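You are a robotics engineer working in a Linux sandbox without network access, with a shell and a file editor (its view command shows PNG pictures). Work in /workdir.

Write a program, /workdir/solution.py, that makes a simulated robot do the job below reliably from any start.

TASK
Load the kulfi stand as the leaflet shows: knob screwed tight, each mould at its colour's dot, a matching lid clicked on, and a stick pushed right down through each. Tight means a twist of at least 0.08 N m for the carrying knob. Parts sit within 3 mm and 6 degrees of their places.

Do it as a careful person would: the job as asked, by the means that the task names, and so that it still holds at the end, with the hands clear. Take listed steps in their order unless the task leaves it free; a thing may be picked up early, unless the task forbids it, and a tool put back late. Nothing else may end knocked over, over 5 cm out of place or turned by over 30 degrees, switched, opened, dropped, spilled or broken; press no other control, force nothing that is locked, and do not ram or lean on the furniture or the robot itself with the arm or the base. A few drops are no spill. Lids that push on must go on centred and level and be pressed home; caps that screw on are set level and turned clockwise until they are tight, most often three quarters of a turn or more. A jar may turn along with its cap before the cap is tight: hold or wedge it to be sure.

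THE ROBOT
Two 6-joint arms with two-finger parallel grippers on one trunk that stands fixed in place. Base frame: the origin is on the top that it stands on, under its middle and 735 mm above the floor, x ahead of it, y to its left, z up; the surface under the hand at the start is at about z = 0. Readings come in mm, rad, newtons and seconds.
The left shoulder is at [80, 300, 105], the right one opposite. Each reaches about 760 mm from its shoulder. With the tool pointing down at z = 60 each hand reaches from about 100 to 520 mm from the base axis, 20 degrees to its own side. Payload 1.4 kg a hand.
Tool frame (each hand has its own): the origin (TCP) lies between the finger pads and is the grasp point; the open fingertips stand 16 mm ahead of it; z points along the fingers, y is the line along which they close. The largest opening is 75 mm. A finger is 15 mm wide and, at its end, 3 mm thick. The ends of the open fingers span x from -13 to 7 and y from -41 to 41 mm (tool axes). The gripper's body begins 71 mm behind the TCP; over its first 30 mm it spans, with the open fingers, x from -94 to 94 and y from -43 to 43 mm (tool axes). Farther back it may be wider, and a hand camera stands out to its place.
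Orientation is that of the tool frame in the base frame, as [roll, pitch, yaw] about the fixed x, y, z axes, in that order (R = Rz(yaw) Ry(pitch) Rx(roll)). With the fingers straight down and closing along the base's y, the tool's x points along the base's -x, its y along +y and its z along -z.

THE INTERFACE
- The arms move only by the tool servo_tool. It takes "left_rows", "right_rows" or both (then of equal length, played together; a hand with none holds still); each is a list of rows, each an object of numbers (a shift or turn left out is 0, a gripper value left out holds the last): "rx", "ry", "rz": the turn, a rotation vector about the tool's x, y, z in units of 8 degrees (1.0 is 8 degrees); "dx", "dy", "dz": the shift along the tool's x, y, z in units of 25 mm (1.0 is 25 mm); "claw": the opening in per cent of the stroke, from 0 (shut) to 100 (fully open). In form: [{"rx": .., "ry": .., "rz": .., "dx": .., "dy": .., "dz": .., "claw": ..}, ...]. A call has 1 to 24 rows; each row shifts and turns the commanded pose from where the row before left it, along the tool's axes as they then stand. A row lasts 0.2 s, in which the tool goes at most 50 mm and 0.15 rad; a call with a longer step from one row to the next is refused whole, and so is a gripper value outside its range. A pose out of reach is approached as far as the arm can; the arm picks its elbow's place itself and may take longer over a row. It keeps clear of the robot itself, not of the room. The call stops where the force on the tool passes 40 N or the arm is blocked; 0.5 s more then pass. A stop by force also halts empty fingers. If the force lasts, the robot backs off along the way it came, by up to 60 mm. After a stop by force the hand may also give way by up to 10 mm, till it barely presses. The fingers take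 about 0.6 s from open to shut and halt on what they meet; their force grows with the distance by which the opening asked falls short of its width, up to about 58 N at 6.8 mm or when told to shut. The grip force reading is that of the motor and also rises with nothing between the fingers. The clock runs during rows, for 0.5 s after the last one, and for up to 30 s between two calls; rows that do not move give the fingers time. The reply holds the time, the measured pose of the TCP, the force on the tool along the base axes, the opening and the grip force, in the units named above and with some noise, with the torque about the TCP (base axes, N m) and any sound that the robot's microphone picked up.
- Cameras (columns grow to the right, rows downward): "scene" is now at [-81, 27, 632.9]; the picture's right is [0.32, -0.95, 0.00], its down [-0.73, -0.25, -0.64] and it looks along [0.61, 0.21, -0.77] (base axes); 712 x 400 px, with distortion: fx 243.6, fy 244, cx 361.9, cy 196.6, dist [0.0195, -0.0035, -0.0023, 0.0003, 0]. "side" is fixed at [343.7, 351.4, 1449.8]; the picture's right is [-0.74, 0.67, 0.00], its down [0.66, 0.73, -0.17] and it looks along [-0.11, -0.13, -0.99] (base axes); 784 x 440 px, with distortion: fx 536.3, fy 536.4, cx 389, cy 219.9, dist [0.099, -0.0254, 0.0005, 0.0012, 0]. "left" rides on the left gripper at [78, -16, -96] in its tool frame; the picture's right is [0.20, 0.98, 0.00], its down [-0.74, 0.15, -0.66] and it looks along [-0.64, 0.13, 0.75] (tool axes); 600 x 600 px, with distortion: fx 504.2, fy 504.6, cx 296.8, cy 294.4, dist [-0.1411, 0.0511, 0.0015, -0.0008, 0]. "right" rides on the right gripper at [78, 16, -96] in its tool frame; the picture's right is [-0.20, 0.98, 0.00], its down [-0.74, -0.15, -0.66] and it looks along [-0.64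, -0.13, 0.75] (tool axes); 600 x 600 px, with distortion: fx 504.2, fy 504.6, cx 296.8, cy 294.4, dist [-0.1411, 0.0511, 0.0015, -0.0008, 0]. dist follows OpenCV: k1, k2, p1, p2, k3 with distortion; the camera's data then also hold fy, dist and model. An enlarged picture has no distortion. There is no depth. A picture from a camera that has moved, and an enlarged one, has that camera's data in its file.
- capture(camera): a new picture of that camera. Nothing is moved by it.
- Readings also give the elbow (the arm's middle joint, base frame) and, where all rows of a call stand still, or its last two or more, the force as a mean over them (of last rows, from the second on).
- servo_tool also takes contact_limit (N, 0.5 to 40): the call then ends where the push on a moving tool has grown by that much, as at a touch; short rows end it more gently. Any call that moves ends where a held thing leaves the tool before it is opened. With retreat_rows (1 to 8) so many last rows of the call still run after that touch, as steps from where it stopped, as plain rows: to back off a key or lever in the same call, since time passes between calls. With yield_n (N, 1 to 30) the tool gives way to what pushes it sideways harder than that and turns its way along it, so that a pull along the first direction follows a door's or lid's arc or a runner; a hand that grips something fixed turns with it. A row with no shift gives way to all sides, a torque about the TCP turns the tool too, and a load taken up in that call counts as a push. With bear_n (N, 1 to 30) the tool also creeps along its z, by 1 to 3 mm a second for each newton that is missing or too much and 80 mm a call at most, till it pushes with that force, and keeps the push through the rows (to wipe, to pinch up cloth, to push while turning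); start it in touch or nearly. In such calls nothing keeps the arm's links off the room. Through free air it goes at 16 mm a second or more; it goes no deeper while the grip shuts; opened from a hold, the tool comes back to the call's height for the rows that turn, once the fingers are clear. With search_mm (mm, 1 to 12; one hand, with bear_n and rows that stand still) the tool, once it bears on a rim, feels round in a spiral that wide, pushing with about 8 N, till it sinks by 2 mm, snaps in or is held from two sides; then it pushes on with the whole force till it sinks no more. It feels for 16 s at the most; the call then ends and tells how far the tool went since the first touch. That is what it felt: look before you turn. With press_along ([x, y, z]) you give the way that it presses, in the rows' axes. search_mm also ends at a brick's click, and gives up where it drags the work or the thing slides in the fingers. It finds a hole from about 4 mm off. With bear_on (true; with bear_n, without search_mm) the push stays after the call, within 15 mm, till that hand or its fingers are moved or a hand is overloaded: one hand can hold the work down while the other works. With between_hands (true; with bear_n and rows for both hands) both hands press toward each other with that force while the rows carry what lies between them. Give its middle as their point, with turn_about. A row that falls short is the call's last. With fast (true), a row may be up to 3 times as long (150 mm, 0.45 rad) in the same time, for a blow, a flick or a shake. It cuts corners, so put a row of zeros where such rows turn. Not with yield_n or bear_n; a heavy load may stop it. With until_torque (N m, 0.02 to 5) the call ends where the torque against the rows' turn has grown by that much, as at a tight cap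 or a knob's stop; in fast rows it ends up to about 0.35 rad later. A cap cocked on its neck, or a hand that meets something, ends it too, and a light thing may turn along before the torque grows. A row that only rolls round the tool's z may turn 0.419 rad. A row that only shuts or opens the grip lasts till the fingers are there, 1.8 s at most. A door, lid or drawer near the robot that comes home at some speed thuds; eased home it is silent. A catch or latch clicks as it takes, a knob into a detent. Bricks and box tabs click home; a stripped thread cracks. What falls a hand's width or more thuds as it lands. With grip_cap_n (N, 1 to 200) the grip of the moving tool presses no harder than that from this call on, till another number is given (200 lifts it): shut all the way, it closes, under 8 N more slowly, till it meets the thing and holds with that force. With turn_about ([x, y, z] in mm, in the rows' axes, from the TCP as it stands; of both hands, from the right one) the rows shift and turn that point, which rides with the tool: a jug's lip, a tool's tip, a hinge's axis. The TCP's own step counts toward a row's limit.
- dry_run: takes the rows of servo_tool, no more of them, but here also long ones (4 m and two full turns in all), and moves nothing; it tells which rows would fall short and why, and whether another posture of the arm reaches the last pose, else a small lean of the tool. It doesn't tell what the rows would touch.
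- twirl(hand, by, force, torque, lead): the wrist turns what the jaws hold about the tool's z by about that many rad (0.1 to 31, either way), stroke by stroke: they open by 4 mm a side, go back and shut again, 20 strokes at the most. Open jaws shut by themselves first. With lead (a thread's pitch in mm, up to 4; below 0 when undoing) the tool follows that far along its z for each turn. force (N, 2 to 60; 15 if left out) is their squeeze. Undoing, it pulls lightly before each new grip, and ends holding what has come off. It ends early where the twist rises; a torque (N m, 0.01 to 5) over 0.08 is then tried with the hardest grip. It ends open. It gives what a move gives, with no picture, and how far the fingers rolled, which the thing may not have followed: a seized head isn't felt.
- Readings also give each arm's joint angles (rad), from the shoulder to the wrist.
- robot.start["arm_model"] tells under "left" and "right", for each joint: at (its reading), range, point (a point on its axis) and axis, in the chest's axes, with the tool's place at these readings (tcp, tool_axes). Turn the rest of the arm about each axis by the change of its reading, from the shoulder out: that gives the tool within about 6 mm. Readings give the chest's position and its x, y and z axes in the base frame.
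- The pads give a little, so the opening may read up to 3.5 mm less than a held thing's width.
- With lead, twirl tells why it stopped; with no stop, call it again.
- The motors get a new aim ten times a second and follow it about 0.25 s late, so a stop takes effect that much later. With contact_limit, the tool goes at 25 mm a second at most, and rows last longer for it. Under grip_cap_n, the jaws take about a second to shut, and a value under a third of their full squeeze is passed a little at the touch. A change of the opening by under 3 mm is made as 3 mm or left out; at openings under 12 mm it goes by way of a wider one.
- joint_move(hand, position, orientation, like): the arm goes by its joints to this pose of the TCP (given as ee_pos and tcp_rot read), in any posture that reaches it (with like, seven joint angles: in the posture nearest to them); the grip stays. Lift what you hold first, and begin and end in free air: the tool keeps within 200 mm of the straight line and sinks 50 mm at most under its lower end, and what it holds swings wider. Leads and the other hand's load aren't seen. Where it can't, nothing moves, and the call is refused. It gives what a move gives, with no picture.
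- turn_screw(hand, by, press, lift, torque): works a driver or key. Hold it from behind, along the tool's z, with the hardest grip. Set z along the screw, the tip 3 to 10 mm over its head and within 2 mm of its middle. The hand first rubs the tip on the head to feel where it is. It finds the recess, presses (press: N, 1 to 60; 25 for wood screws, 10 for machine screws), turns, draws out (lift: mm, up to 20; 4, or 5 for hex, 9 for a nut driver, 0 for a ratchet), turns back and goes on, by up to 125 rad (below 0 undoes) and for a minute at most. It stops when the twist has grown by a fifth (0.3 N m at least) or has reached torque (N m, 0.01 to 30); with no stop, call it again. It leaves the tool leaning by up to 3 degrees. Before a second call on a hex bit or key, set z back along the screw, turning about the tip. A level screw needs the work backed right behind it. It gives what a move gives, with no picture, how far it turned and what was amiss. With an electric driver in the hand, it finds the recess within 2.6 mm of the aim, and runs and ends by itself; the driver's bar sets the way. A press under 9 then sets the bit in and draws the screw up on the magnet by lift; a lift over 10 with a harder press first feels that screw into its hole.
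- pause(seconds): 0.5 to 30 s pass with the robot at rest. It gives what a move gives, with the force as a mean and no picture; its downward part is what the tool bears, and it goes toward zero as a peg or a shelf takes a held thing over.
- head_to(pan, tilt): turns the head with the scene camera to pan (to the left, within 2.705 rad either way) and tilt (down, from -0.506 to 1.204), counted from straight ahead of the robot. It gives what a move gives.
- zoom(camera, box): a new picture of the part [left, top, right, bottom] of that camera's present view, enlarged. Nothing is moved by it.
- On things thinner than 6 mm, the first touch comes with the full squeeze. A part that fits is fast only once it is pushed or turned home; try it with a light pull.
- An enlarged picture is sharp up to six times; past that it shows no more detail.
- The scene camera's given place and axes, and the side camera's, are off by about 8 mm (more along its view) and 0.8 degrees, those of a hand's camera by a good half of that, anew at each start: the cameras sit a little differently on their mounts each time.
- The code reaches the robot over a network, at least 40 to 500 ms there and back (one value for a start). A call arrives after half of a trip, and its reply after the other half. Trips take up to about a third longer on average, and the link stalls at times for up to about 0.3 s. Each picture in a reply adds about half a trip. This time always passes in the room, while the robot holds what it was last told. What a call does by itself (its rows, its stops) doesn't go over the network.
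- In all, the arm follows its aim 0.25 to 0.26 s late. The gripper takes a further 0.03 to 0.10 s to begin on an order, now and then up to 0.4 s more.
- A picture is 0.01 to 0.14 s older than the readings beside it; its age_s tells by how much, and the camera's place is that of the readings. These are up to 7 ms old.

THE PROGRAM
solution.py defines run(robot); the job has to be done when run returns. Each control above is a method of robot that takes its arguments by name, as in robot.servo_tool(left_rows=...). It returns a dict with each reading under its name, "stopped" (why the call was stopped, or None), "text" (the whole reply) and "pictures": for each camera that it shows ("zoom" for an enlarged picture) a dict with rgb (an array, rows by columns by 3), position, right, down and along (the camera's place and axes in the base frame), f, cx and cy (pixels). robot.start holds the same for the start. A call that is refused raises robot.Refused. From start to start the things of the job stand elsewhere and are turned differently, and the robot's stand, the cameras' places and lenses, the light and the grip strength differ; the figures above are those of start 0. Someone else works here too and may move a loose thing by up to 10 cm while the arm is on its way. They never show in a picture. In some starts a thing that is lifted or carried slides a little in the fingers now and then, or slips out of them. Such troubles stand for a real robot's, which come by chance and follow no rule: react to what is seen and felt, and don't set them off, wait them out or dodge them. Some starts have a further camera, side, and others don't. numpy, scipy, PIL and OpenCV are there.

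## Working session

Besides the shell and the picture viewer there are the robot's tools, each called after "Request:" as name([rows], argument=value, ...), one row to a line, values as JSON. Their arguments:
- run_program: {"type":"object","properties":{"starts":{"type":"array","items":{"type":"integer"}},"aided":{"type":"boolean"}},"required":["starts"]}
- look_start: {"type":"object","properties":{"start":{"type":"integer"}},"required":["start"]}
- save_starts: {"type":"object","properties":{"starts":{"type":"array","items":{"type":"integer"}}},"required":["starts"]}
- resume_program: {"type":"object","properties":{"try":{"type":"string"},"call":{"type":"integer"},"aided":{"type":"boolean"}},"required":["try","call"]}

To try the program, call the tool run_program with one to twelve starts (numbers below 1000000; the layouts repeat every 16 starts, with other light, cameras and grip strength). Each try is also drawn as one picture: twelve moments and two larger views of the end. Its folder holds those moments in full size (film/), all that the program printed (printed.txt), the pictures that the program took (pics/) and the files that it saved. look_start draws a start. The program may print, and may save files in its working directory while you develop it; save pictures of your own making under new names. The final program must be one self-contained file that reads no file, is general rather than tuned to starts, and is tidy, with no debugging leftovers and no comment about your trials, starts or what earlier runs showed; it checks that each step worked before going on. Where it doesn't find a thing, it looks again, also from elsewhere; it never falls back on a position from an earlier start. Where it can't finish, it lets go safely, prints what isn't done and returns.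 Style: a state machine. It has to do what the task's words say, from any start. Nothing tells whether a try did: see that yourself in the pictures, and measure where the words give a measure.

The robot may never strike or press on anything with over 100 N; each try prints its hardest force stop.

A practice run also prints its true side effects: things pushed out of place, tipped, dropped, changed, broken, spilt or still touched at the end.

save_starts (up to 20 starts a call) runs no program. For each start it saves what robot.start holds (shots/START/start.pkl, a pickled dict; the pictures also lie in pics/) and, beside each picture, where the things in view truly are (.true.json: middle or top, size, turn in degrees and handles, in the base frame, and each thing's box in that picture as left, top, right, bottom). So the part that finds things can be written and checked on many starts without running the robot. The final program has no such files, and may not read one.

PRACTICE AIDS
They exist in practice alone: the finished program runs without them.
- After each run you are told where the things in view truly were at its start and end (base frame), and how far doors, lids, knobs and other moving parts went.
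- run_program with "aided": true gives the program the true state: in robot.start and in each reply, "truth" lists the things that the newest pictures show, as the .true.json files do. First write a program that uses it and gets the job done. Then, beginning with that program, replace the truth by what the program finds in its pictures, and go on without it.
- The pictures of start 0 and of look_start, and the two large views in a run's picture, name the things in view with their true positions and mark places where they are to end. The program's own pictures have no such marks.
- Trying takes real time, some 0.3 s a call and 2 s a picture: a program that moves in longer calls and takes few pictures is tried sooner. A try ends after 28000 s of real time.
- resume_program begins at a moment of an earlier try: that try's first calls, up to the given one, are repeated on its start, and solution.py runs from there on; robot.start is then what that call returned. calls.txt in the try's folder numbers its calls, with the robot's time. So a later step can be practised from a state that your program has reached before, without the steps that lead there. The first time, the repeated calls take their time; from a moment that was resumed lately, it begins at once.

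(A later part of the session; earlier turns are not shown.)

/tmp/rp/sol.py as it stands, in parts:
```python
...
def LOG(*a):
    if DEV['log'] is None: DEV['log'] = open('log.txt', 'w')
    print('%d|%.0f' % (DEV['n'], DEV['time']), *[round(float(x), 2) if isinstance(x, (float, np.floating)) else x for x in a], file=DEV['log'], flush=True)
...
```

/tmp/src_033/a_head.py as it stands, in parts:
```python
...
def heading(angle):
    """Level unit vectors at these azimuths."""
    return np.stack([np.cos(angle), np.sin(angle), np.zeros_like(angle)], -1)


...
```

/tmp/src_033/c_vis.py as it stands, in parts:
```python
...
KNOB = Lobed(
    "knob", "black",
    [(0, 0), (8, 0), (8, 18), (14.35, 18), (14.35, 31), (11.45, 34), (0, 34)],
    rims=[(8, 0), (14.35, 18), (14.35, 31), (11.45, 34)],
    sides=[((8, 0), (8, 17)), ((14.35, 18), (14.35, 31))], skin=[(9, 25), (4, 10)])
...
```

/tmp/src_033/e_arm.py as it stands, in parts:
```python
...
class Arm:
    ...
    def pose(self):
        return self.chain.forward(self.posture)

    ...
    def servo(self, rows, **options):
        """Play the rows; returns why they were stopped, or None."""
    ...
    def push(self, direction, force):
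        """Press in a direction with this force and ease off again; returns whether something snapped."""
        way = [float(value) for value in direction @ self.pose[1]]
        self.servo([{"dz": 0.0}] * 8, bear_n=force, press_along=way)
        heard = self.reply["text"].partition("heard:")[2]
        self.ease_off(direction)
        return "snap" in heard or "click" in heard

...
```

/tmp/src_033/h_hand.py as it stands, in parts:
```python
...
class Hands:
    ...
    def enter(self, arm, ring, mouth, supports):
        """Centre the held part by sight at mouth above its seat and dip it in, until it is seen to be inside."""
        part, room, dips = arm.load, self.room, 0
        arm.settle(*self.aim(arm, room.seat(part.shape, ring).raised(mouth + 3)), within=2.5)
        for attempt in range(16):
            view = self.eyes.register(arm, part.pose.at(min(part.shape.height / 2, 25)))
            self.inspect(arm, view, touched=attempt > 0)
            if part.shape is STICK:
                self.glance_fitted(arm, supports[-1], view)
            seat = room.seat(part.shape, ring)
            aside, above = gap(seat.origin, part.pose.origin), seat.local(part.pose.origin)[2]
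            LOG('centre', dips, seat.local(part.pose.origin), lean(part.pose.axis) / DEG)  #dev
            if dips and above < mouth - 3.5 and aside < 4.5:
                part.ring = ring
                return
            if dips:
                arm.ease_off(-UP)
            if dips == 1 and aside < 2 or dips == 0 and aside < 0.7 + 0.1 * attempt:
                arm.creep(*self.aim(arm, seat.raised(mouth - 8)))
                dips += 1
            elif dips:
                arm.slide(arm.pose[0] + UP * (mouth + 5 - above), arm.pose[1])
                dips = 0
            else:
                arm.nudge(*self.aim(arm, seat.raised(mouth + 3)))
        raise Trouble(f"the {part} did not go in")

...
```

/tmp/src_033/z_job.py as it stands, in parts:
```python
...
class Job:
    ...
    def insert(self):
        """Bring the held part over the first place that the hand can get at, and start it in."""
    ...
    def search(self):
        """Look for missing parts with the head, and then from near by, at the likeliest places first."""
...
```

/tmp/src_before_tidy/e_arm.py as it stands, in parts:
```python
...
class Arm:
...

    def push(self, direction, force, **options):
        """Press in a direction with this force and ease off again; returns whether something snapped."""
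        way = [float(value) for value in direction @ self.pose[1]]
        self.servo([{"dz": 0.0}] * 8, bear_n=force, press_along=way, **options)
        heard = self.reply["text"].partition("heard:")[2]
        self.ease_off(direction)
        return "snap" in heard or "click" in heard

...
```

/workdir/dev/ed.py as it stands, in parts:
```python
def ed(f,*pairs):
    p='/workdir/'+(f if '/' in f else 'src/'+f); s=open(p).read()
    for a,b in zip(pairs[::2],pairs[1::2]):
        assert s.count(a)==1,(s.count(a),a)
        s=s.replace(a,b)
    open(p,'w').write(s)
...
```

```bash
cd /workdir; cat src/e_arm.py
```

```text
# ---------------------------------------------------------------- cameras and arms

def enlarge(robot, camera, start, direction, half_angle):
    """An enlarged picture about a direction that is given in the camera's axes."""
    picture = start["pictures"][camera]
    size = np.array(picture["rgb"].shape[1::-1], float)
    half = np.clip(half_angle * picture["f"] / size[1], 1 / 12, 0.5) * size
    middle = direction[:2] / max(direction[2], 1e-3) * picture["f"] + [picture["cx"], picture["cy"]]
    middle = np.clip(middle, half, size - half)
    box = [float(value) for value in (*(middle - half), *(middle + half))]
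    return robot.zoom(camera=camera, box=box)["pictures"]["zoom"]


class Head:
    """The scene camera. errors holds the turn and the shift by which it is off its stated pose."""

    SPREAD = np.r_[np.full(3, 0.8 * DEG), np.full(3, 8.0)]

    def __init__(self, robot):
        self.robot, self.errors, self.balance = robot, np.zeros(6), np.ones(3)
        self.stated = camera_pose(robot.start["pictures"]["scene"])

    @staticmethod
    def camera(stated, errors):
        return stated[0] + errors[3:], stated[1] @ turn(errors[:3])

    def correct(self, errors):
        self.errors = errors

    def look(self, point, size):
        eye, frame = self.camera(self.stated, self.errors)
        direction = (point - eye) @ frame
        picture = enlarge(self.robot, "scene", self.robot.start, direction, size / 2 / direction[2])
        self.stated = camera_pose(picture)
        view = View(picture, *self.camera(self.stated, self.errors), self.balance)
        view.source = self, self.stated
        return view


def hand_spheres(opening):
    """Centres and radii of spheres that cover the gripper and its camera, in the tool frame."""
    spheres = []
    for z in (14.5, 10, 4, -3, -11, -20, -29, -39, -50, -62):
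        back, front, thick = (np.interp(z, FINGER_Z, edge) for edge in (FINGER_BACK, FINGER_FRONT, FINGER_THICK))
        r = min(thick / 2, 9)
        for x in np.linspace(back + r, front - r, 2 + int((front - back) / (6 + 2 * r))):
            for y in {r, thick - r}:
                spheres += [(x, side * (opening / 2 + y), z, r) for side in (-1, 1)]
    spheres += [(x, y, -82, 13) for x in np.linspace(-84, 0, 6) for y in np.linspace(-35, 35, 5)]
    spheres += [(-90, y, -72, 7) for y in np.linspace(-36, 36, 7)]
    spheres += [(-46, 0, z, 34) for z in (-115, -140)] + [(-82, 0, -103, 16)]
    spheres += [(x, 0, -123 + 0.16 * x, 14) for x in (0, 20, 40, 60)]
    spheres = np.array(spheres)
    return spheres[:, :3], spheres[:, 3]


class Arm:
    """An arm with its hand camera.

    errors holds the six joints' offsets from their readings, the turn and the shift of the
    camera on its mount, and the shift of the arm's foot. Postures and poses here are the
    true ones, with these applied.
    """

    SPREAD = np.r_[np.array([0.7, 0.7, 1, 2.5, 2, 2, 0.4, 0.4, 0.4]) * DEG, 3, 3, 5, 11, 1.5, 1.5]
    STROKE = 75.0
    FOOT = np.array([6.0, 72, 38])      # half sizes of the core of the arm's foot

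    def __init__(self, robot, hand, room):
        self.robot, self.hand, self.room = robot, hand, room
        model, chest = robot.start["arm_model"][hand], np.array(robot.start["chest position"])
        self.stated, self.chain = Chain(model, chest), Chain(model, chest)
        eye, frame = camera_pose(robot.start["pictures"][hand])
        tool = Pose(model["tcp"] + chest, Rotation.from_matrix(np.array(model["tool_axes"]).T).as_matrix())
        self.mount = Pose(tool.local(eye), tool.frame.T @ frame)
        self.errors, self.balance = np.zeros(15), np.ones(3)
        self.other = self.load = self.grip = self.hold = None
        self.barred = []        # postures at which the arm did not get on
        self.random = np.random.default_rng(0)
        self.read(robot.start)

    # What it is and sees

    def read(self, reply):
        self.reply, self.opening = reply, reply[f"{self.hand}_opening"]
        self.reading = self.chain.angles(reply[f"{self.hand}_joint angles"])
        frame = Rotation.from_euler("xyz", reply[f"{self.hand}_tcp_rot"]).as_matrix()
        finer = self.stated.inverse(np.array(reply[f"{self.hand}_ee_pos"]), frame)
        if np.abs(finer - self.reading).max() < 0.02:
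            self.reading = finer
        if self.load:
            self.load.pose = carried(self.hold, *self.pose)

    @property
    def posture(self):
        return self.reading + self.errors[:6]

    @property
    def pose(self):
        return self.chain.forward(self.posture)

    def lens(self, errors):
        return Pose(self.mount.origin + errors[9:12], self.mount.frame @ turn(errors[6:9]))

    def camera(self, reading, errors):
        pose = carried(self.lens(errors), *self.stated.forward(reading + errors[:6]))
        return pose.origin + errors[12:], pose.frame

    def correct(self, errors):
        self.errors, self.chain.base = errors, self.stated.base + errors[12:]

    def look(self, point, size):
        """A picture from the hand that spans size mm about the point."""
        eye, frame = self.camera(self.reading, self.errors)
        direction = (point - eye) @ frame
        picture = enlarge(self.robot, self.hand, self.robot.start, direction, size / 2 / max(direction[2], 1))
        eye, frame = camera_pose(picture)
        axes = frame @ self.mount.frame.T
        self.reading = self.stated.inverse(eye - axes @ self.mount.origin, axes)
        tool, lens, opening = Pose(*self.pose), self.lens(self.errors).origin, self.opening
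        view = View(picture, *self.camera(self.reading, self.errors), self.balance,
                    hides=lambda points: behind_fingers(tool.local(points), lens, opening))
        view.source = self, self.reading
        return view

    # Where it can go

    def postures(self, tcp, frame):
        """The postures for these poses, and how far each is from a joint's limit.

        Where the wrist cannot bend quite far enough, the tool leans outward a little, and
        the slack is negative by that lean. It is -inf for poses out of reach.
        """
        q, ease = self.chain.inverse(tcp, frame), 0.0
        outward = np.cross(heading(np.nan_to_num(q[..., 0])), UP)
        for _ in range(2):
            ease = np.clip(ease + np.nan_to_num(q[..., 3] - self.errors[3] - self.chain.high[3] + 0.015), 0, 6 * DEG)
            q = self.chain.inverse(tcp, turn(outward * ease[..., None]) @ frame)
        slack = self.chain.slack(q - self.errors[:6])
        return np.nan_to_num(q), np.where(slack < -0.005, -np.inf, np.where(ease > 0, -ease, slack))

    def bones(self, q):
        """Centres of spheres of 42 mm that cover the wrist and the forearm."""
        joints = self.chain.joints(q)
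        forearm = [joints[..., 1:2, :] * share + joints[..., 2:3, :] * (1 - share) for share in (0.25, 0.5)]
        return np.concatenate([joints[..., 2:, :]] + forearm, -2)

    def clearance(self, q, opening, ignore=(), with_load=True, floor=BOARD):
        """The least gap between this arm with its load and anything else, for each posture.

        floor is the height of the surface under the fingertips.
        """
        centres, radii = hand_spheres(opening)
        centres, radii = np.vstack([centres, self.mount.origin + [7, 0, -9]]), np.r_[radii, 22]
        if self.load:
            ignore = (*ignore, self.load)
            if with_load:
                hull = self.hold.world(self.load.shape.hull)
                centres, radii = np.vstack([centres, hull]), np.r_[radii, np.ones(len(hull))]
        tcp, frame = self.chain.forward(q)
        hand = tcp[:, None] + centres @ frame.transpose(0, 2, 1)
        bones = self.bones(q)
        points, sizes = np.concatenate([hand, bones], 1), np.r_[radii, np.full(bones.shape[1], 42)]
        free = np.minimum(self.room.distance(points, ignore, 66.0), self.room.fence(points))
        floors = np.r_[np.where(centres[:, 2] > -35, floor, BOARD), np.full(bones.shape[1], BOARD)]
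        height = points[..., 2] - floors - sizes
        free = np.minimum(free, np.minimum(height + 3, 4 * height) + sizes)
        for centre in (*self.other.bones(self.other.posture), self.other.pose[0] + 50 * UP):
            free = np.minimum(free, np.linalg.norm(points - centre, axis=-1) - 110)
        shoulder, elbow = self.chain.joints(q)[:, :2, None].transpose(1, 0, 2, 3)
        upper = elbow - shoulder
        share = (((hand - shoulder) * upper).sum(-1) / (upper * upper).sum(-1)).clip(0, 1)[..., None]
        from_foot = (np.abs(hand - self.chain.base) - self.FOOT).clip(0)
        own = np.linalg.norm([hand - shoulder - share * upper, from_foot], axis=-1)
        free[:, :len(radii)] = np.minimum(free[:, :len(radii)], own.min(0) - 38)
        return (free - sizes).min(1)

    def leeway(self, q):
        """How far each posture is from those at which the arm did not get on."""
        return np.min([np.full(len(q), np.inf)] + [self.effort(q, barred) for barred in self.barred], 0)

    def sight(self, tcp, frame, point, ignore=()):
        """How freely the camera sees the point from each pose, in mm."""
        eyes = tcp + frame @ self.mount.origin
        rays = point + (eyes - point)[:, None] * np.linspace(0.15, 1, 24)[:, None]
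        return np.minimum(self.room.distance(rays, (*ignore, self.load)), self.room.fence(rays)).min(1)

    @staticmethod
    def effort(a, b):
        """Roughly how far the hand moves between two postures, in mm."""
        return np.linalg.norm((a - b) * [330, 330, 330, 200, 200, 110], axis=-1)

    def route(self, goal, opening, margin=10.0):
        """Postures that lead to the goal on straight lines in joint space, clear of everything."""
        start = self.posture
        ends = np.array([start, goal])
        room_at_ends = self.clearance(ends, opening)

        def passable(a, b):
            line = np.linspace(a, b, 3 + int(self.effort(a, b) / 9))
            from_ends = self.effort(line[:, None], ends)
            needed = np.minimum(room_at_ends - 0.7 + from_ends / 15, margin).min(1)
            if (self.leeway(line) < np.minimum(from_ends.min(1) - 60, 60)).any():
                return False
            return all((self.clearance(line[part], opening) > needed[part]).all()
                       for part in (slice(1, None, 4), slice(None)))

        if passable(start, goal):
            return [goal]
        share = self.random.choice([0, 0, 0.25, 0.5, 0.75, 1, 1], (500, 1))
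        between, axes = self.chain.forward(start + share * (goal - start))
        scale = self.random.uniform(0, 1, (500, 1))
        places = between + self.random.normal(0, 70, (500, 3)) * scale ** 2 * [1, 1, 0]
        places[:, 2] += self.random.uniform(10, 150, 500)
        outward = np.cross(unit((places - self.chain.base) * [1, 1, 0]), UP)
        vias, slack = self.postures(places, turn(outward * scale * 25 * DEG) @ axes)
        vias = vias[slack > 0.03]
        vias = vias[self.clearance(vias, opening) > margin]
        vias = vias[np.argsort(self.effort(start, vias) + self.effort(vias, goal))][:140]
        near_start, near_goal = [], []
        for via in vias:
            leaves, arrives = passable(start, via), passable(via, goal)
            if leaves and arrives:
                return [via, goal]
            pairs = [(via, b) for b in near_goal] * leaves + [(a, via) for a in near_start] * arrives
            for a, b in sorted(pairs, key=lambda pair: -min(self.chain.forward(np.array(pair))[0][:, 2]))[:3]:
                if passable(a, b):
                    return [a, b, goal]
            near_start += [via] * leaves
            near_goal += [via] * arrives
        if margin > 5:
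            return self.route(goal, opening, 4.0)
        raise Trouble(f"the {self.hand} arm finds no free way")

    # How it moves

    def rows(self, postures, step, arc=0.12):
        """Rows of at most step mm and arc rad that lead through the postures, gently at both ends."""
        corners = np.vstack([self.posture, postures]) - self.errors[:6]
        line = np.vstack([np.linspace(a, b, 30) for a, b in zip(corners, corners[1:])])
        tcp, frame = self.chain.forward(line)
        lengths = np.maximum(np.linalg.norm(np.diff(tcp, axis=0), axis=1) / step,
                             angle_between(frame[1:], frame[:-1]) / arc)
        along = np.r_[0, np.cumsum(lengths + 1e-9)]
        count = int(np.ceil(along[-1]))
        marks = np.r_[0, np.arange(count) + 0.5, count] if count > 1 else np.array([0, 1])
        line = np.column_stack([np.interp(marks * along[-1] / count, along, joint) for joint in line.T])
        tcp, frame = self.chain.forward(line)
        shifts = np.einsum("ni,nij->nj", np.diff(tcp, axis=0), frame[:-1]) / 25
        turns = Rotation.from_matrix(frame[:-1].transpose(0, 2, 1) @ frame[1:]).as_rotvec() / (8 * DEG)
        return [dict(zip(("dx", "dy", "dz", "rx", "ry", "rz"), map(float, row)))
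                for row in np.hstack([shifts, turns])]

    def allows(self, tcp, frame):
        """Ask the robot whether it would go to a pose near by and a little beyond, or would stop short of itself."""
        goal = self.postures(tcp + 3 * unit(self.chain.base - tcp), frame)[0]
        if "would meet the robot" in self.robot.dry_run(**{f"{self.hand}_rows": self.rows([goal], 40, 0.5)})["text"]:
            self.barred.append(goal)
            return False
        return True

    def servo(self, rows, **options):
        """Play the rows; returns why they were stopped, or None."""
        for first in range(0, len(rows), 24):
            self.read(self.robot.servo_tool(**{f"{self.hand}_rows": rows[first:first + 24]}, **options))
            stopped = self.reply["stopped"]
            self.check_load(wait="left the tool" in (stopped or ""))
            if "would meet the robot" in self.reply["text"]:
                raise self.blocked("comes too near the robot itself")
            if stopped:
                return stopped
        return None

    def blocked(self, how):
        """Keep off this posture from now on; returns the trouble to raise."""
        self.barred.append(self.posture)
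        return Trouble(f"the {self.hand} arm {how}")

    def check_load(self, wait):
        """Notice that the fingers have shut on nothing."""
        if self.load and wait:
            self.read(self.robot.pause(seconds=1.5))
        if self.load and self.opening < 0.3 * self.grip.width:
            part, self.load = self.load, None
            part.lose()
            raise Trouble(f"the {part} slipped out of the fingers")

    def travel(self, goal, opening=None):
        """Go to a posture round all obstacles; an empty hand takes the opening on its way."""
        for via in self.route(goal, max(self.opening, opening or 0)):
            rows = self.rows([via], 22 if self.load else 32)
            if opening:
                rows[0]["claw"] = 100 * opening / self.STROKE
            if self.servo(rows):
                raise self.blocked("was stopped on its way")

    def slide(self, tcp, frame, step=15.0, arc=0.12, **options):
        """Go straight to a pose; returns why the move was stopped, or None."""
        here, axes = self.pose
        rotation = Rotation.from_matrix(frame @ axes.T).as_rotvec()
        shares = np.linspace(0, 1, 7 + int(np.linalg.norm(rotation) / 0.1))[1:, None]
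        line, slack = self.postures(here + shares * (tcp - here), turn(shares * rotation) @ axes)
        if slack.min() == -np.inf:
            raise Trouble(f"the {self.hand} arm cannot reach")
        return self.servo(self.rows(line, step, arc), **options)

    def creep(self, tcp, frame, touch=22):
        """Go slowly to a pose unless something is in the way; returns how far it fell short.

        Friction in the joints can pass for a touch, so a stop counts only when it recurs.
        """
        for attempt in range(4):
            before = self.pose[0]
            stopped = self.slide(tcp, frame, 5.0, contact_limit=touch)
            if not stopped or (attempt and np.linalg.norm(self.pose[0] - before) < 1.5):
                break
        return float(np.linalg.norm(tcp - self.pose[0]))

    def settle(self, tcp, frame, within=0.7):
        """Go to a pose near by, and correct what the soft joints leave of the way.

        If the hand comes to rest on something just above the pose, it stays there.
        """
        tip = self.hold.origin if self.load else np.array([0, 0, 12.0])
        goal, slack = self.postures(tcp, frame)
        if slack > -np.inf:
            eased = self.chain.forward(goal)[1]
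            tcp, frame = tcp + (frame - eased) @ tip, eased
        misses = []
        for _ in range(7):
            here, axes = self.pose
            off = tcp + frame @ tip - here - axes @ tip
            misses.append(off)
            last = np.linalg.norm(misses[-3:], axis=1)
            if len(last) > 2 and last[2] > 0.7 * last[0]:
                if last[2] > 4.5:
                    self.ease_off(unit(off))
                    raise self.blocked("has something in its way")
                if np.max(misses[-3:], 0)[2] < -1.7:
                    return
            LOG('settle', off, angle_between(frame, axes) / DEG)  #dev
            if max(np.hypot(off[0], off[1]), abs(off[2]) / 2) < within and angle_between(frame, axes) < 1.2 * DEG:
                return
            self.nudge(tcp, frame)

    def nudge(self, tcp, frame):
        """One step toward a pose near by; a short step is taken only in part, since it tends to overshoot."""
        here, axes = self.pose
        share = 1.0 if np.linalg.norm(tcp - here) > 3 else 0.8
        rotation = Rotation.from_matrix(frame @ axes.T).as_rotvec()
        if self.slide(here + share * (tcp - here), turn(share * rotation) @ axes, 8.0):
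            raise Trouble(f"the {self.hand} arm was stopped")

    def push(self, direction, force):
        """Press in a direction with this force and ease off again; returns whether something snapped."""
        way = [float(value) for value in direction @ self.pose[1]]
        self.servo([{"dz": 0.0}] * 8, bear_n=force, press_along=way)
        heard = self.reply["text"].partition("heard:")[2]
        self.ease_off(direction)
        return "snap" in heard or "click" in heard

    def ease_off(self, direction):
        """End the push of the soft joints: a stop at a touch brings their aim back to where the tool is."""
        step = dict(zip(("dx", "dy", "dz"), map(float, direction @ self.pose[1] * 1.5 / 25)))
        self.servo([step] * 4, contact_limit=0.5)

    def jaws(self, opening, **options):
        self.servo([{"claw": 100 * min(opening / self.STROKE, 1)}], **options)
```

```bash
cd /workdir; sed -n 1,211p src/h_hand.py; grep -n "ENTRIES" src/*.py | head -3
```

```text
# ---------------------------------------------------------------- taking and setting down

@dataclass
class Grip:
    """How a part is taken: the point of its axis at height comes to the point pad of the tool."""

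    height: float
    pad: tuple
    width: float
    play: float         # how much wider the fingers are opened
    force: float
    hover: float        # how far above it the hand first looks
    lift: float
    tilt: float = 0.0   # degrees between the fingers and the part's axis
    cost: float = 0.0

    @property
    def hold(self):
        axes = tool_frame(0, self.tilt * DEG).T
        return Pose(self.pad - axes[:, 2] * self.height, axes)


AWKWARD = 200           # the least cost of a grip that serves to pick a part up, but not to fit it
STEEPEST = 62           # the greatest tilt of a grip with which a part can be stood up


def grips(usual, tilts, waists, depths):
    """The usual grip at its tilts, and then grips for a fallen part at each (height, width) of waists."""
    found = [replace(usual, tilt=tilt, cost=8 * rank) for rank, tilt in enumerate(tilts)]
    for (rank, (height, width)), depth, play, side, tilt in product(
            enumerate(waists), depths, (usual.play, 8), (1, -1),
            (8, 25, 35, 42, 48, 54, 60, 75, 90, 105, 120, 135, 150, 170)):
        regrips = (tilt > STEEPEST) + (tilt > 140)
        cost = (AWKWARD + 25 * rank + 8 * (depth - depths[0]) + 6 * min(usual.play - play, 10)
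                + (300 * regrips or max(tilt - 40, 0)))
        found.append(replace(usual, height=height, width=width, pad=(0, 0, depth), play=play, tilt=side * tilt,
                             cost=cost))
    return sorted(found, key=lambda grip: grip.cost)


GRIPS = {
    KNOB: grips(Grip(19.5, (0, 0, 0), 28.7, 17, 30, 45, 30), (0,), [(25, 28.7), (8, 16)], (4, 11)),
    MOULD: grips(Grip(81, (-2, 0, 0), 41.6, 16, 30, 40, 50), (20, 25, 15),
                 [(81, 41.6), (60, 40), (40, 36), (18, 31)], (0, 7)),
    LID: grips(Grip(7.5, (0.5, 0, 12.5), 49, 14, 40, 40, 35), (12, 18, 6, 24, 0), [(7, 49)], (7, 12.5)),
    STICK: grips(Grip(96, (-2, 0, 0), 7, 33, 50, 36, 45), (20, 23, 17),
                 [(90, 7), (106, 7), (74, 7), (58, 7)], (6, 13, 15))}
# Where there is no room round a lid, it is picked up by its boss.
GRIPS[LID] += [Grip(15.5, (0, 0, 14), 18, 9, 30, 30, 30, tilt, AWKWARD + 20) for tilt in (0, 15, -15, 25, -25)]
SPINS = turn(np.outer(np.arange(0, 360, 7.5) * DEG, UP))


def tool_for(hold, pose):
    """The TCP and tool axes that bring a part with this hold to this pose."""
    frame = pose.frame @ hold.frame.T
    return pose.origin - frame @ hold.origin, frame


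def over(tcp, frame, rise):
    """The tool pose from which the fingers come down by rise without moving along their closing line."""
    closing = frame[..., 1]
    return tcp + unit(UP - closing * closing[..., 2:] + 1e-9) * rise, frame


class Hands:
    """Takes parts and sets them down, with a look before and after each step."""

    def __init__(self, room, eyes):
        self.room, self.eyes, self.right = room, eyes, eyes.arms[1]

    def rate(self, arm, part, tcp, frames, rise, opening, ignore, floor):
        """A cost for coming down on each tool pose from rise above it; infinite where it can't be done.

        After setbacks with the part the costs are shaken, so that the next try goes another way.
        """
        cost = arm.random.uniform(0, 40 * min(part.setbacks, 3), len(tcp))
        postures, slack = arm.postures(*over(tcp, frames, rise * np.array([0, 0.3, 0.65, 1])[:, None, None]))
        slack = slack.min(0)
        free = np.where(slack > -np.inf, 14.0, -np.inf)
        for q in postures:
            free = np.minimum(free, arm.leeway(q) / 3 - 12)
            able = free > -5
            if able.any():
                free[able] = np.minimum(free[able], arm.clearance(q[able], opening, ignore, False, floor))
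        cost += np.interp(free, [-5, 1, 14], [900, 65, 0]) + np.interp(slack, [-0.1, 0, 0.12], [180, 30, 0])
        cost += arm.effort(postures[-1], arm.posture) / 60 + np.abs(postures[0][:, 5]) * 8
        return np.where(free > -5, cost, np.inf)

    def plan_grip(self, arm, part, pose, limit=np.inf):
        """The cost of taking the part from a pose, the best grip, and the part's pose spun to suit it."""
        best, poses = (limit, None, pose), [pose]
        if part.shape is STICK and fallen(pose):
            poses.append(flipped(STICK, pose))
        on_table = pose.world(part.shape.hull)[:, 2].min() < BOARD / 2
        for grip, pose in product(GRIPS[part.shape], poses):
            point, frames = pose.at(grip.height), pose.frame @ SPINS @ grip.hold.frame.T
            cost = grip.cost + 200 * np.abs(frames[:, 2, 1])
            spins = np.flatnonzero((cost < best[0]) & (frames[:, 2, 2] < -0.5) & (np.abs(frames[:, 2, 1]) < 0.65))
            if not len(spins):
                continue
            frames, opening, floor = frames[spins], grip.width + grip.play, 0.0 if on_table and point[2] < 45 else BOARD
            tcp = point - frames @ grip.pad
            cost = cost[spins] + self.rate(arm, part, tcp, frames, grip.hover, opening, [part], floor)
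            if cost.min() < best[0]:
                cost += 3 * (12 - arm.sight(tcp, frames, point, [part])).clip(0, 15)
                if floor == 0:
                    tips = tcp[:, None] + frames[:, None, :, 1] * np.array([[1], [-1]]) * (opening / 2 + 2)
                    cost += 6 * (10 - self.room.elbow_room(tips).min(1).clip(0, 10))
            if cost.min() < best[0]:
                best = cost.min(), grip, Pose(pose.origin, pose.frame @ SPINS[spins[cost.argmin()]])
        return best

    def sight(self, arm, part, radius, spread):
        """Measure a part afresh with the hand camera; it keeps the spin that suits the grip."""
        shape = part.shape
        view = arm.look(part.pose.world(shape.middle), 2 * max(shape.radius, shape.height / 2.4) + 2 * radius + 25)
        pose = self.eyes.measure(view, part, radius, spread, (0, -5, 5) if spread[1] > 3 else (0,))
        if pose is None:
            if part.ring is None:
                part.lose()
            raise Trouble(f"the {part} is not seen where it was")
        part.pose = aligned(pose, part.pose.frame)

    def glance_fitted(self, arm, part, view=None):
        """Measure a part in the stand against the stand; returns whether it was seen."""
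        view = view or self.eyes.register(arm, part.pose.at(part.shape.height - 12))
        spread, sinks = ((2, 1.5, 1 * DEG), (0,)) if part.done else ((3, 4, 2 * DEG), (0, -5, 5))
        pose = self.eyes.measure(view, part, 4, spread, sinks)
        part.pose = pose or part.pose
        return pose is not None

    def take(self, arm, part, lift=True):
        for _ in range(8):
            _, grip, expected = self.plan_grip(arm, part, part.pose)
            LOG('plan_grip', str(part), 'cost', _, grip and (grip.height, grip.pad[2], grip.tilt, grip.play))  #dev
            if grip is None:
                raise Trouble(f"the {arm.hand} hand cannot get at the {part}")
            part.pose = expected
            arm.travel(arm.postures(*over(*tool_for(grip.hold, expected), grip.hover))[0], grip.width + grip.play)
            self.sight(arm, part, 20, self.eyes.resting(part, 6))
            if gap(part.pose.origin, expected.origin) < 8 and arm.allows(*tool_for(grip.hold, part.pose)):
                break
        arm.settle(*over(*tool_for(grip.hold, part.pose), grip.hover * 0.7), within=2)
        arm.creep(*tool_for(grip.hold, part.pose))
        self.sight(arm, part, 4, self.eyes.resting(part, 2))
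        tcp, frame = tool_for(grip.hold, part.pose)
        LOG('take off', (tcp - arm.pose[0]) @ frame)  #dev
        miss = np.linalg.norm(tcp - arm.pose[0])
        if miss > 9:
            raise arm.blocked(f"was stopped short of the {part}")
        if miss > 4.5 or arm.postures(tcp, frame)[1] > -np.inf:
            arm.settle(tcp, frame, within=1)
        self.grasp(arm, part, grip)
        if lift:
            part.ring = None
            arm.creep(tcp + (part.pose.axis if lean(part.pose.axis) < 30 * DEG else UP) * grip.lift, frame)
            self.inspect(arm, touched=True)

    def grasp(self, arm, part, grip):
        tool = Pose(*arm.pose)
        arm.jaws(0, grip_cap_n=grip.force)
        if not 0.8 * grip.width - 2.5 < arm.opening < 2 * part.shape.radius + 3:
            arm.jaws(grip.width + grip.play)
            raise Trouble(f"the fingers did not close on the {part}")
        arm.load, arm.hold = part, Pose(tool.local(part.pose.origin), tool.frame.T @ part.pose.frame)
        arm.hold.origin[1] -= arm.hold.at(grip.height)[1]
        arm.grip = replace(grip, pad=arm.hold.at(grip.height))

    def inspect(self, arm, view=None, touched=False):
        """Measure how the part lies in the fingers; it may have slid down or swung in them.

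        A stick's thickness tells little of its distance, so its axis is kept where it was pinched.
        """
        part, tool = arm.load, Pose(*arm.pose)
        shape, expected, best = part.shape, part.pose, None
        view = view or arm.look(expected.world(shape.middle), 2 * max(shape.radius, shape.height / 2.4) + 40)
        radius, spread, pinch = 3, (3, 3, 4 * DEG), expected.at(arm.grip.height)
        if shape is STICK:
            x, y, z = expected.local(tool.world(np.array(arm.grip.pad)))
            expected, pinch = replace(expected, origin=expected.world([x, y, 0])), expected.world([x, y, z])
            radius, spread = 0, (0.4, 0.8, 1.5 * DEG)
            best = fit([view], shape, expected, (0.4, 0.4, 0.5 * DEG), self.room.cover(part), (1.2, 0.8, 0.5, 0.4))
            best = best if best.support > 0.6 else None
        for swung in (0, -10, 10, -20, 20, -32, 32, -45, 45):
            if best is None or best.support < 0.6:
                part.pose = turned(expected, pinch, turn(tool.frame[:, 1] * swung * DEG))
                pose = self.eyes.measure(view, part, radius, spread, (0,) if shape is STICK else np.arange(-12, 28, 2))
                best = pose if pose and (best is None or pose.support > best.support + 0.05) else best
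        if best and shape is STICK:
            best = match_tip(view, best, pinch, self.room.cover(part), touched)
        part.pose = aligned(best, expected.frame) if best else expected
        if best is None:
            raise Trouble(f"the {part} is not seen in the fingers")
        arm.hold = Pose(tool.local(part.pose.origin), tool.frame.T @ part.pose.frame)
        LOG('hold', arm.hold.at(arm.grip.height), arm.hold.axis / DEG)  #dev

    def plan_bring(self, arm, target, hover, ignore):
        """The cost of bringing the held part down on a pose, and the posture at hover above it."""
        frames = target.frame @ SPINS @ arm.hold.frame.T
        tcp = target.origin - frames @ arm.hold.origin
        cost = self.rate(arm, arm.load, tcp, frames, hover, arm.grip.width + 12, ignore, 0.0)
        for rise in (hover, 0):
            point = target.at(max(rise * 0.7, arm.load.shape.height - 12))
            cost += 2.5 * (18 - arm.sight(tcp + UP * rise, frames, point, [STAND, *ignore])).clip(0, 25)
        cost += 400 * np.abs(frames[:, 2, 1])
        return cost.min(), arm.postures(tcp[cost.argmin()] + UP * hover, frames[cost.argmin()])[0]

    def aim(self, arm, target):
        """The tool pose that brings the held part to the target without spinning it."""
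        return tool_for(arm.hold, aligned(target, arm.load.pose.frame))

src/z_job.py:4:ENTRIES = {KNOB: (POST_TOP - KNOB_SEAT, 6), MOULD: (DECK - MOULD_SEAT, 8),
src/z_job.py:240:        mouth, hover = ENTRIES[part.shape]
```

```bash
cd /workdir; cat > dev/k3.py <<'EOF'
import glob,re,collections,numpy as np
stats=collections.defaultdict(list)
for f in sorted(glob.glob('runs/03[0-5]_*/log.txt')):
    cur=None;seq=[]
    for line in open(f):
        if 'STATE' in line:
            if seq: stats[cur].append((f.split('/')[1],seq)); seq=[]
            m=re.search(r'STATE insert (.*)',line)
            cur=None
            if m:
                for k in ('knob','mould','lid','stick'):
                    if k in m.group(1): cur=k
        m=re.search(r'centre (\d) \[([^\]]*)\]',line)
        if m: seq.append((int(m.group(1)),[float(x) for x in m.group(2).split()]))
for k,v in stats.items():
    n=[sum(d>0 for d,_ in s) for _,s in v]
    print(k,len(v),collections.Counter(n), 'looks',np.mean([len(s) for _,s in v]))
    last=np.array([s[-1][1] for _,s in v if s[-1][0]>0])
    print('  last mean',last.mean(0).round(2),'sd',last.std(0).round(2), 'max above',last[:,2].max())
    st=[(r,p) for r,s in v for d,p in s[:-1] if d>0]
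    if k!='knob': print('  stalls',st[:25])
EOF
grep -m3 "STATE insert" runs/035_start133/log.txt; python3 dev/k3.py; grep -n "POST_TOP\|KNOB_SEAT" src/*.py | head; sed -n 1,8p src/z_job.py
```

```text
98|146 STATE insert rss 326 peak 350 cpu 31
298|504 STATE insert rss 332 peak 350 cpu 40
347|572 STATE insert rss 332 peak 350 cpu 44
None 855 Counter({1: 834, 2: 15, 4: 4, 3: 2}) looks 4.472514619883041
  last mean [ 0.05  0.11 33.63] sd [ 0.93  0.67 25.43] max above 67.79
  stalls [('030_start65', [-1.72, 0.34, 10.09]), ('030_start65', [-1.67, 0.03, 9.9]), ('030_start67', [1.5, 0.46, 11.11]), ('030_start72', [0.22, -0.07, 9.4]), ('030_start74', [-0.07, -0.37, 8.82]), ('030_start78', [-3.01, 0.42, 10.28]), ('030_start78', [1.64, -0.88, 11.21]), ('031_start81', [-0.43, -0.79, 75.23]), ('031_start81', [1.81, 0.44, 75.23]), ('031_start81', [0.23, -0.44, 76.99]), ('031_start81', [-2.69, -0.5, 71.84]), ('031_start81', [4.23, 1.21, 65.23]), ('031_start81', [-1.22, 0.46, 70.16]), ('031_start81', [-1.32, 0.17, 70.42]), ('031_start82', [-0.67, 0.57, 9.45]), ('031_start82', [-0.38, 0.32, 9.14]), ('031_start84', [0.35, -0.51, 8.93]), ('031_start84', [0.59, -0.12, 8.66]), ('031_start84', [-0.22, -0.15, 8.81]), ('031_start84', [3.99, 0.64, 10.68]), ('031_start87', [0.78, -0.06, 8.67]), ('032_start104', [0.9, 0.89, 9.25]), ('032_start104', [-2.27, -1.09, 41.99]), ('032_start108', [-2.03, 0.14, 10.28]), ('032_start108', [1.31, -0.72, 41.99])]
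src/a_head.py:29:POST_TOP = 141.8        # end of the stand's threaded stud
src/a_head.py:30:KNOB_SEAT = 130.3       # shoulder that the knob is screwed down on
src/c_vis.py:234:    radius, height = 94.0, POST_TOP - DECK
src/d_room.py:50:            return Pose(self.stand.at(KNOB_SEAT - DECK), self.stand.frame)
src/d_room.py:117:        top = max([POST_TOP] + [pose.at(shape.height)[2] for shape, pose in things])
src/z_job.py:4:ENTRIES = {KNOB: (POST_TOP - KNOB_SEAT, 6), MOULD: (DECK - MOULD_SEAT, 8),
# ---------------------------------------------------------------- the job

# For each part: how high over its seat it begins to go in, and how much higher it is first brought.
ENTRIES = {KNOB: (POST_TOP - KNOB_SEAT, 6), MOULD: (DECK - MOULD_SEAT, 8),
           LID: (MOULD.height - LID_SEAT, 34), STICK: (LID_SEAT + LID.height - STICK_SEAT, 10)}


class Job:
```

```bash
cd /workdir; cp -r src /tmp/src_036; cat build.py | head -50; python3 - <<'EOF'
import sys; sys.path.insert(0,'dev')
from ed import ed
ed('src/e_arm.py','''    def push(self, direction, force):
        """Press in a direction with this force and ease off again; returns whether something snapped."""
        way = [float(value) for value in direction @ self.pose[1]]
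        self.servo([{"dz": 0.0}] * 8, bear_n=force, press_along=way)
''','''    def push(self, direction, force, **options):
        """Press in a direction with this force and ease off again; returns whether something snapped."""
        way = [float(value) for value in direction @ self.pose[1]]
        self.servo([{"dz": 0.0}] * 8, bear_n=force, press_along=way, **options)
        LOG('pushed', self.reply["text"][:400].replace("\\n", " "))  #dev
''')
ed('src/h_hand.py','''            if dips == 1 and aside < 2 or dips == 0 and aside < 0.7 + 0.1 * attempt:
''','''            if dips == 1 and aside < 2 and part.shape is KNOB:
                arm.push(-seat.axis, 5, search_mm=3)
                dips += 1
            elif dips == 1 and aside < 2 or dips == 0 and aside < 0.7 + 0.1 * attempt:
''')
ed('src/h_hand.py','''            seat = room.seat(part.shape, ring)
            aside, above''','''            seat = room.seat(part.shape, ring)
            seat = replace(seat, origin=seat.origin + 1.2 * heading(arm.robot.start["left_ee_pos"][0] * 10 + arm.robot.start["left_ft_force"][0] * 7))  #dev BIAS
            aside, above''')
EOF
STOP=screw python3 build.py
```

```text
import glob,sys,re,os
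def text(final=False,resume=()):
    s=''.join(open(f).read() for f in sorted(glob.glob('/workdir/src/*.py')))
    if final: return ''.join(l for l in s.splitlines(True) if not l.rstrip().endswith('#dev'))
    return s+open('/workdir/dev/devpart.py').read()+(open(os.environ['EXP']).read() if os.environ.get('EXP') else '')+f'RESUME = {resume!r}\n'+''.join(f'{k} = {os.environ.get(k,"")!r}\n' for k in ('STOP','DROP','BEGIN'))
def resume(a):
    return (sorted(glob.glob(f'/workdir/runs/{a[0]}*'))[0],int(a[1]),int(a[2]) if len(a)>2 else 0) if a else ()
if __name__=='__main__':
    a=sys.argv[1:]
    s=text(True) if a==['final'] else text(False,resume(a))
    compile(s,'solution.py','exec'); open('/workdir/solution.py','w').write(s); print(len(s.splitlines()),'lines')
2525 lines
```

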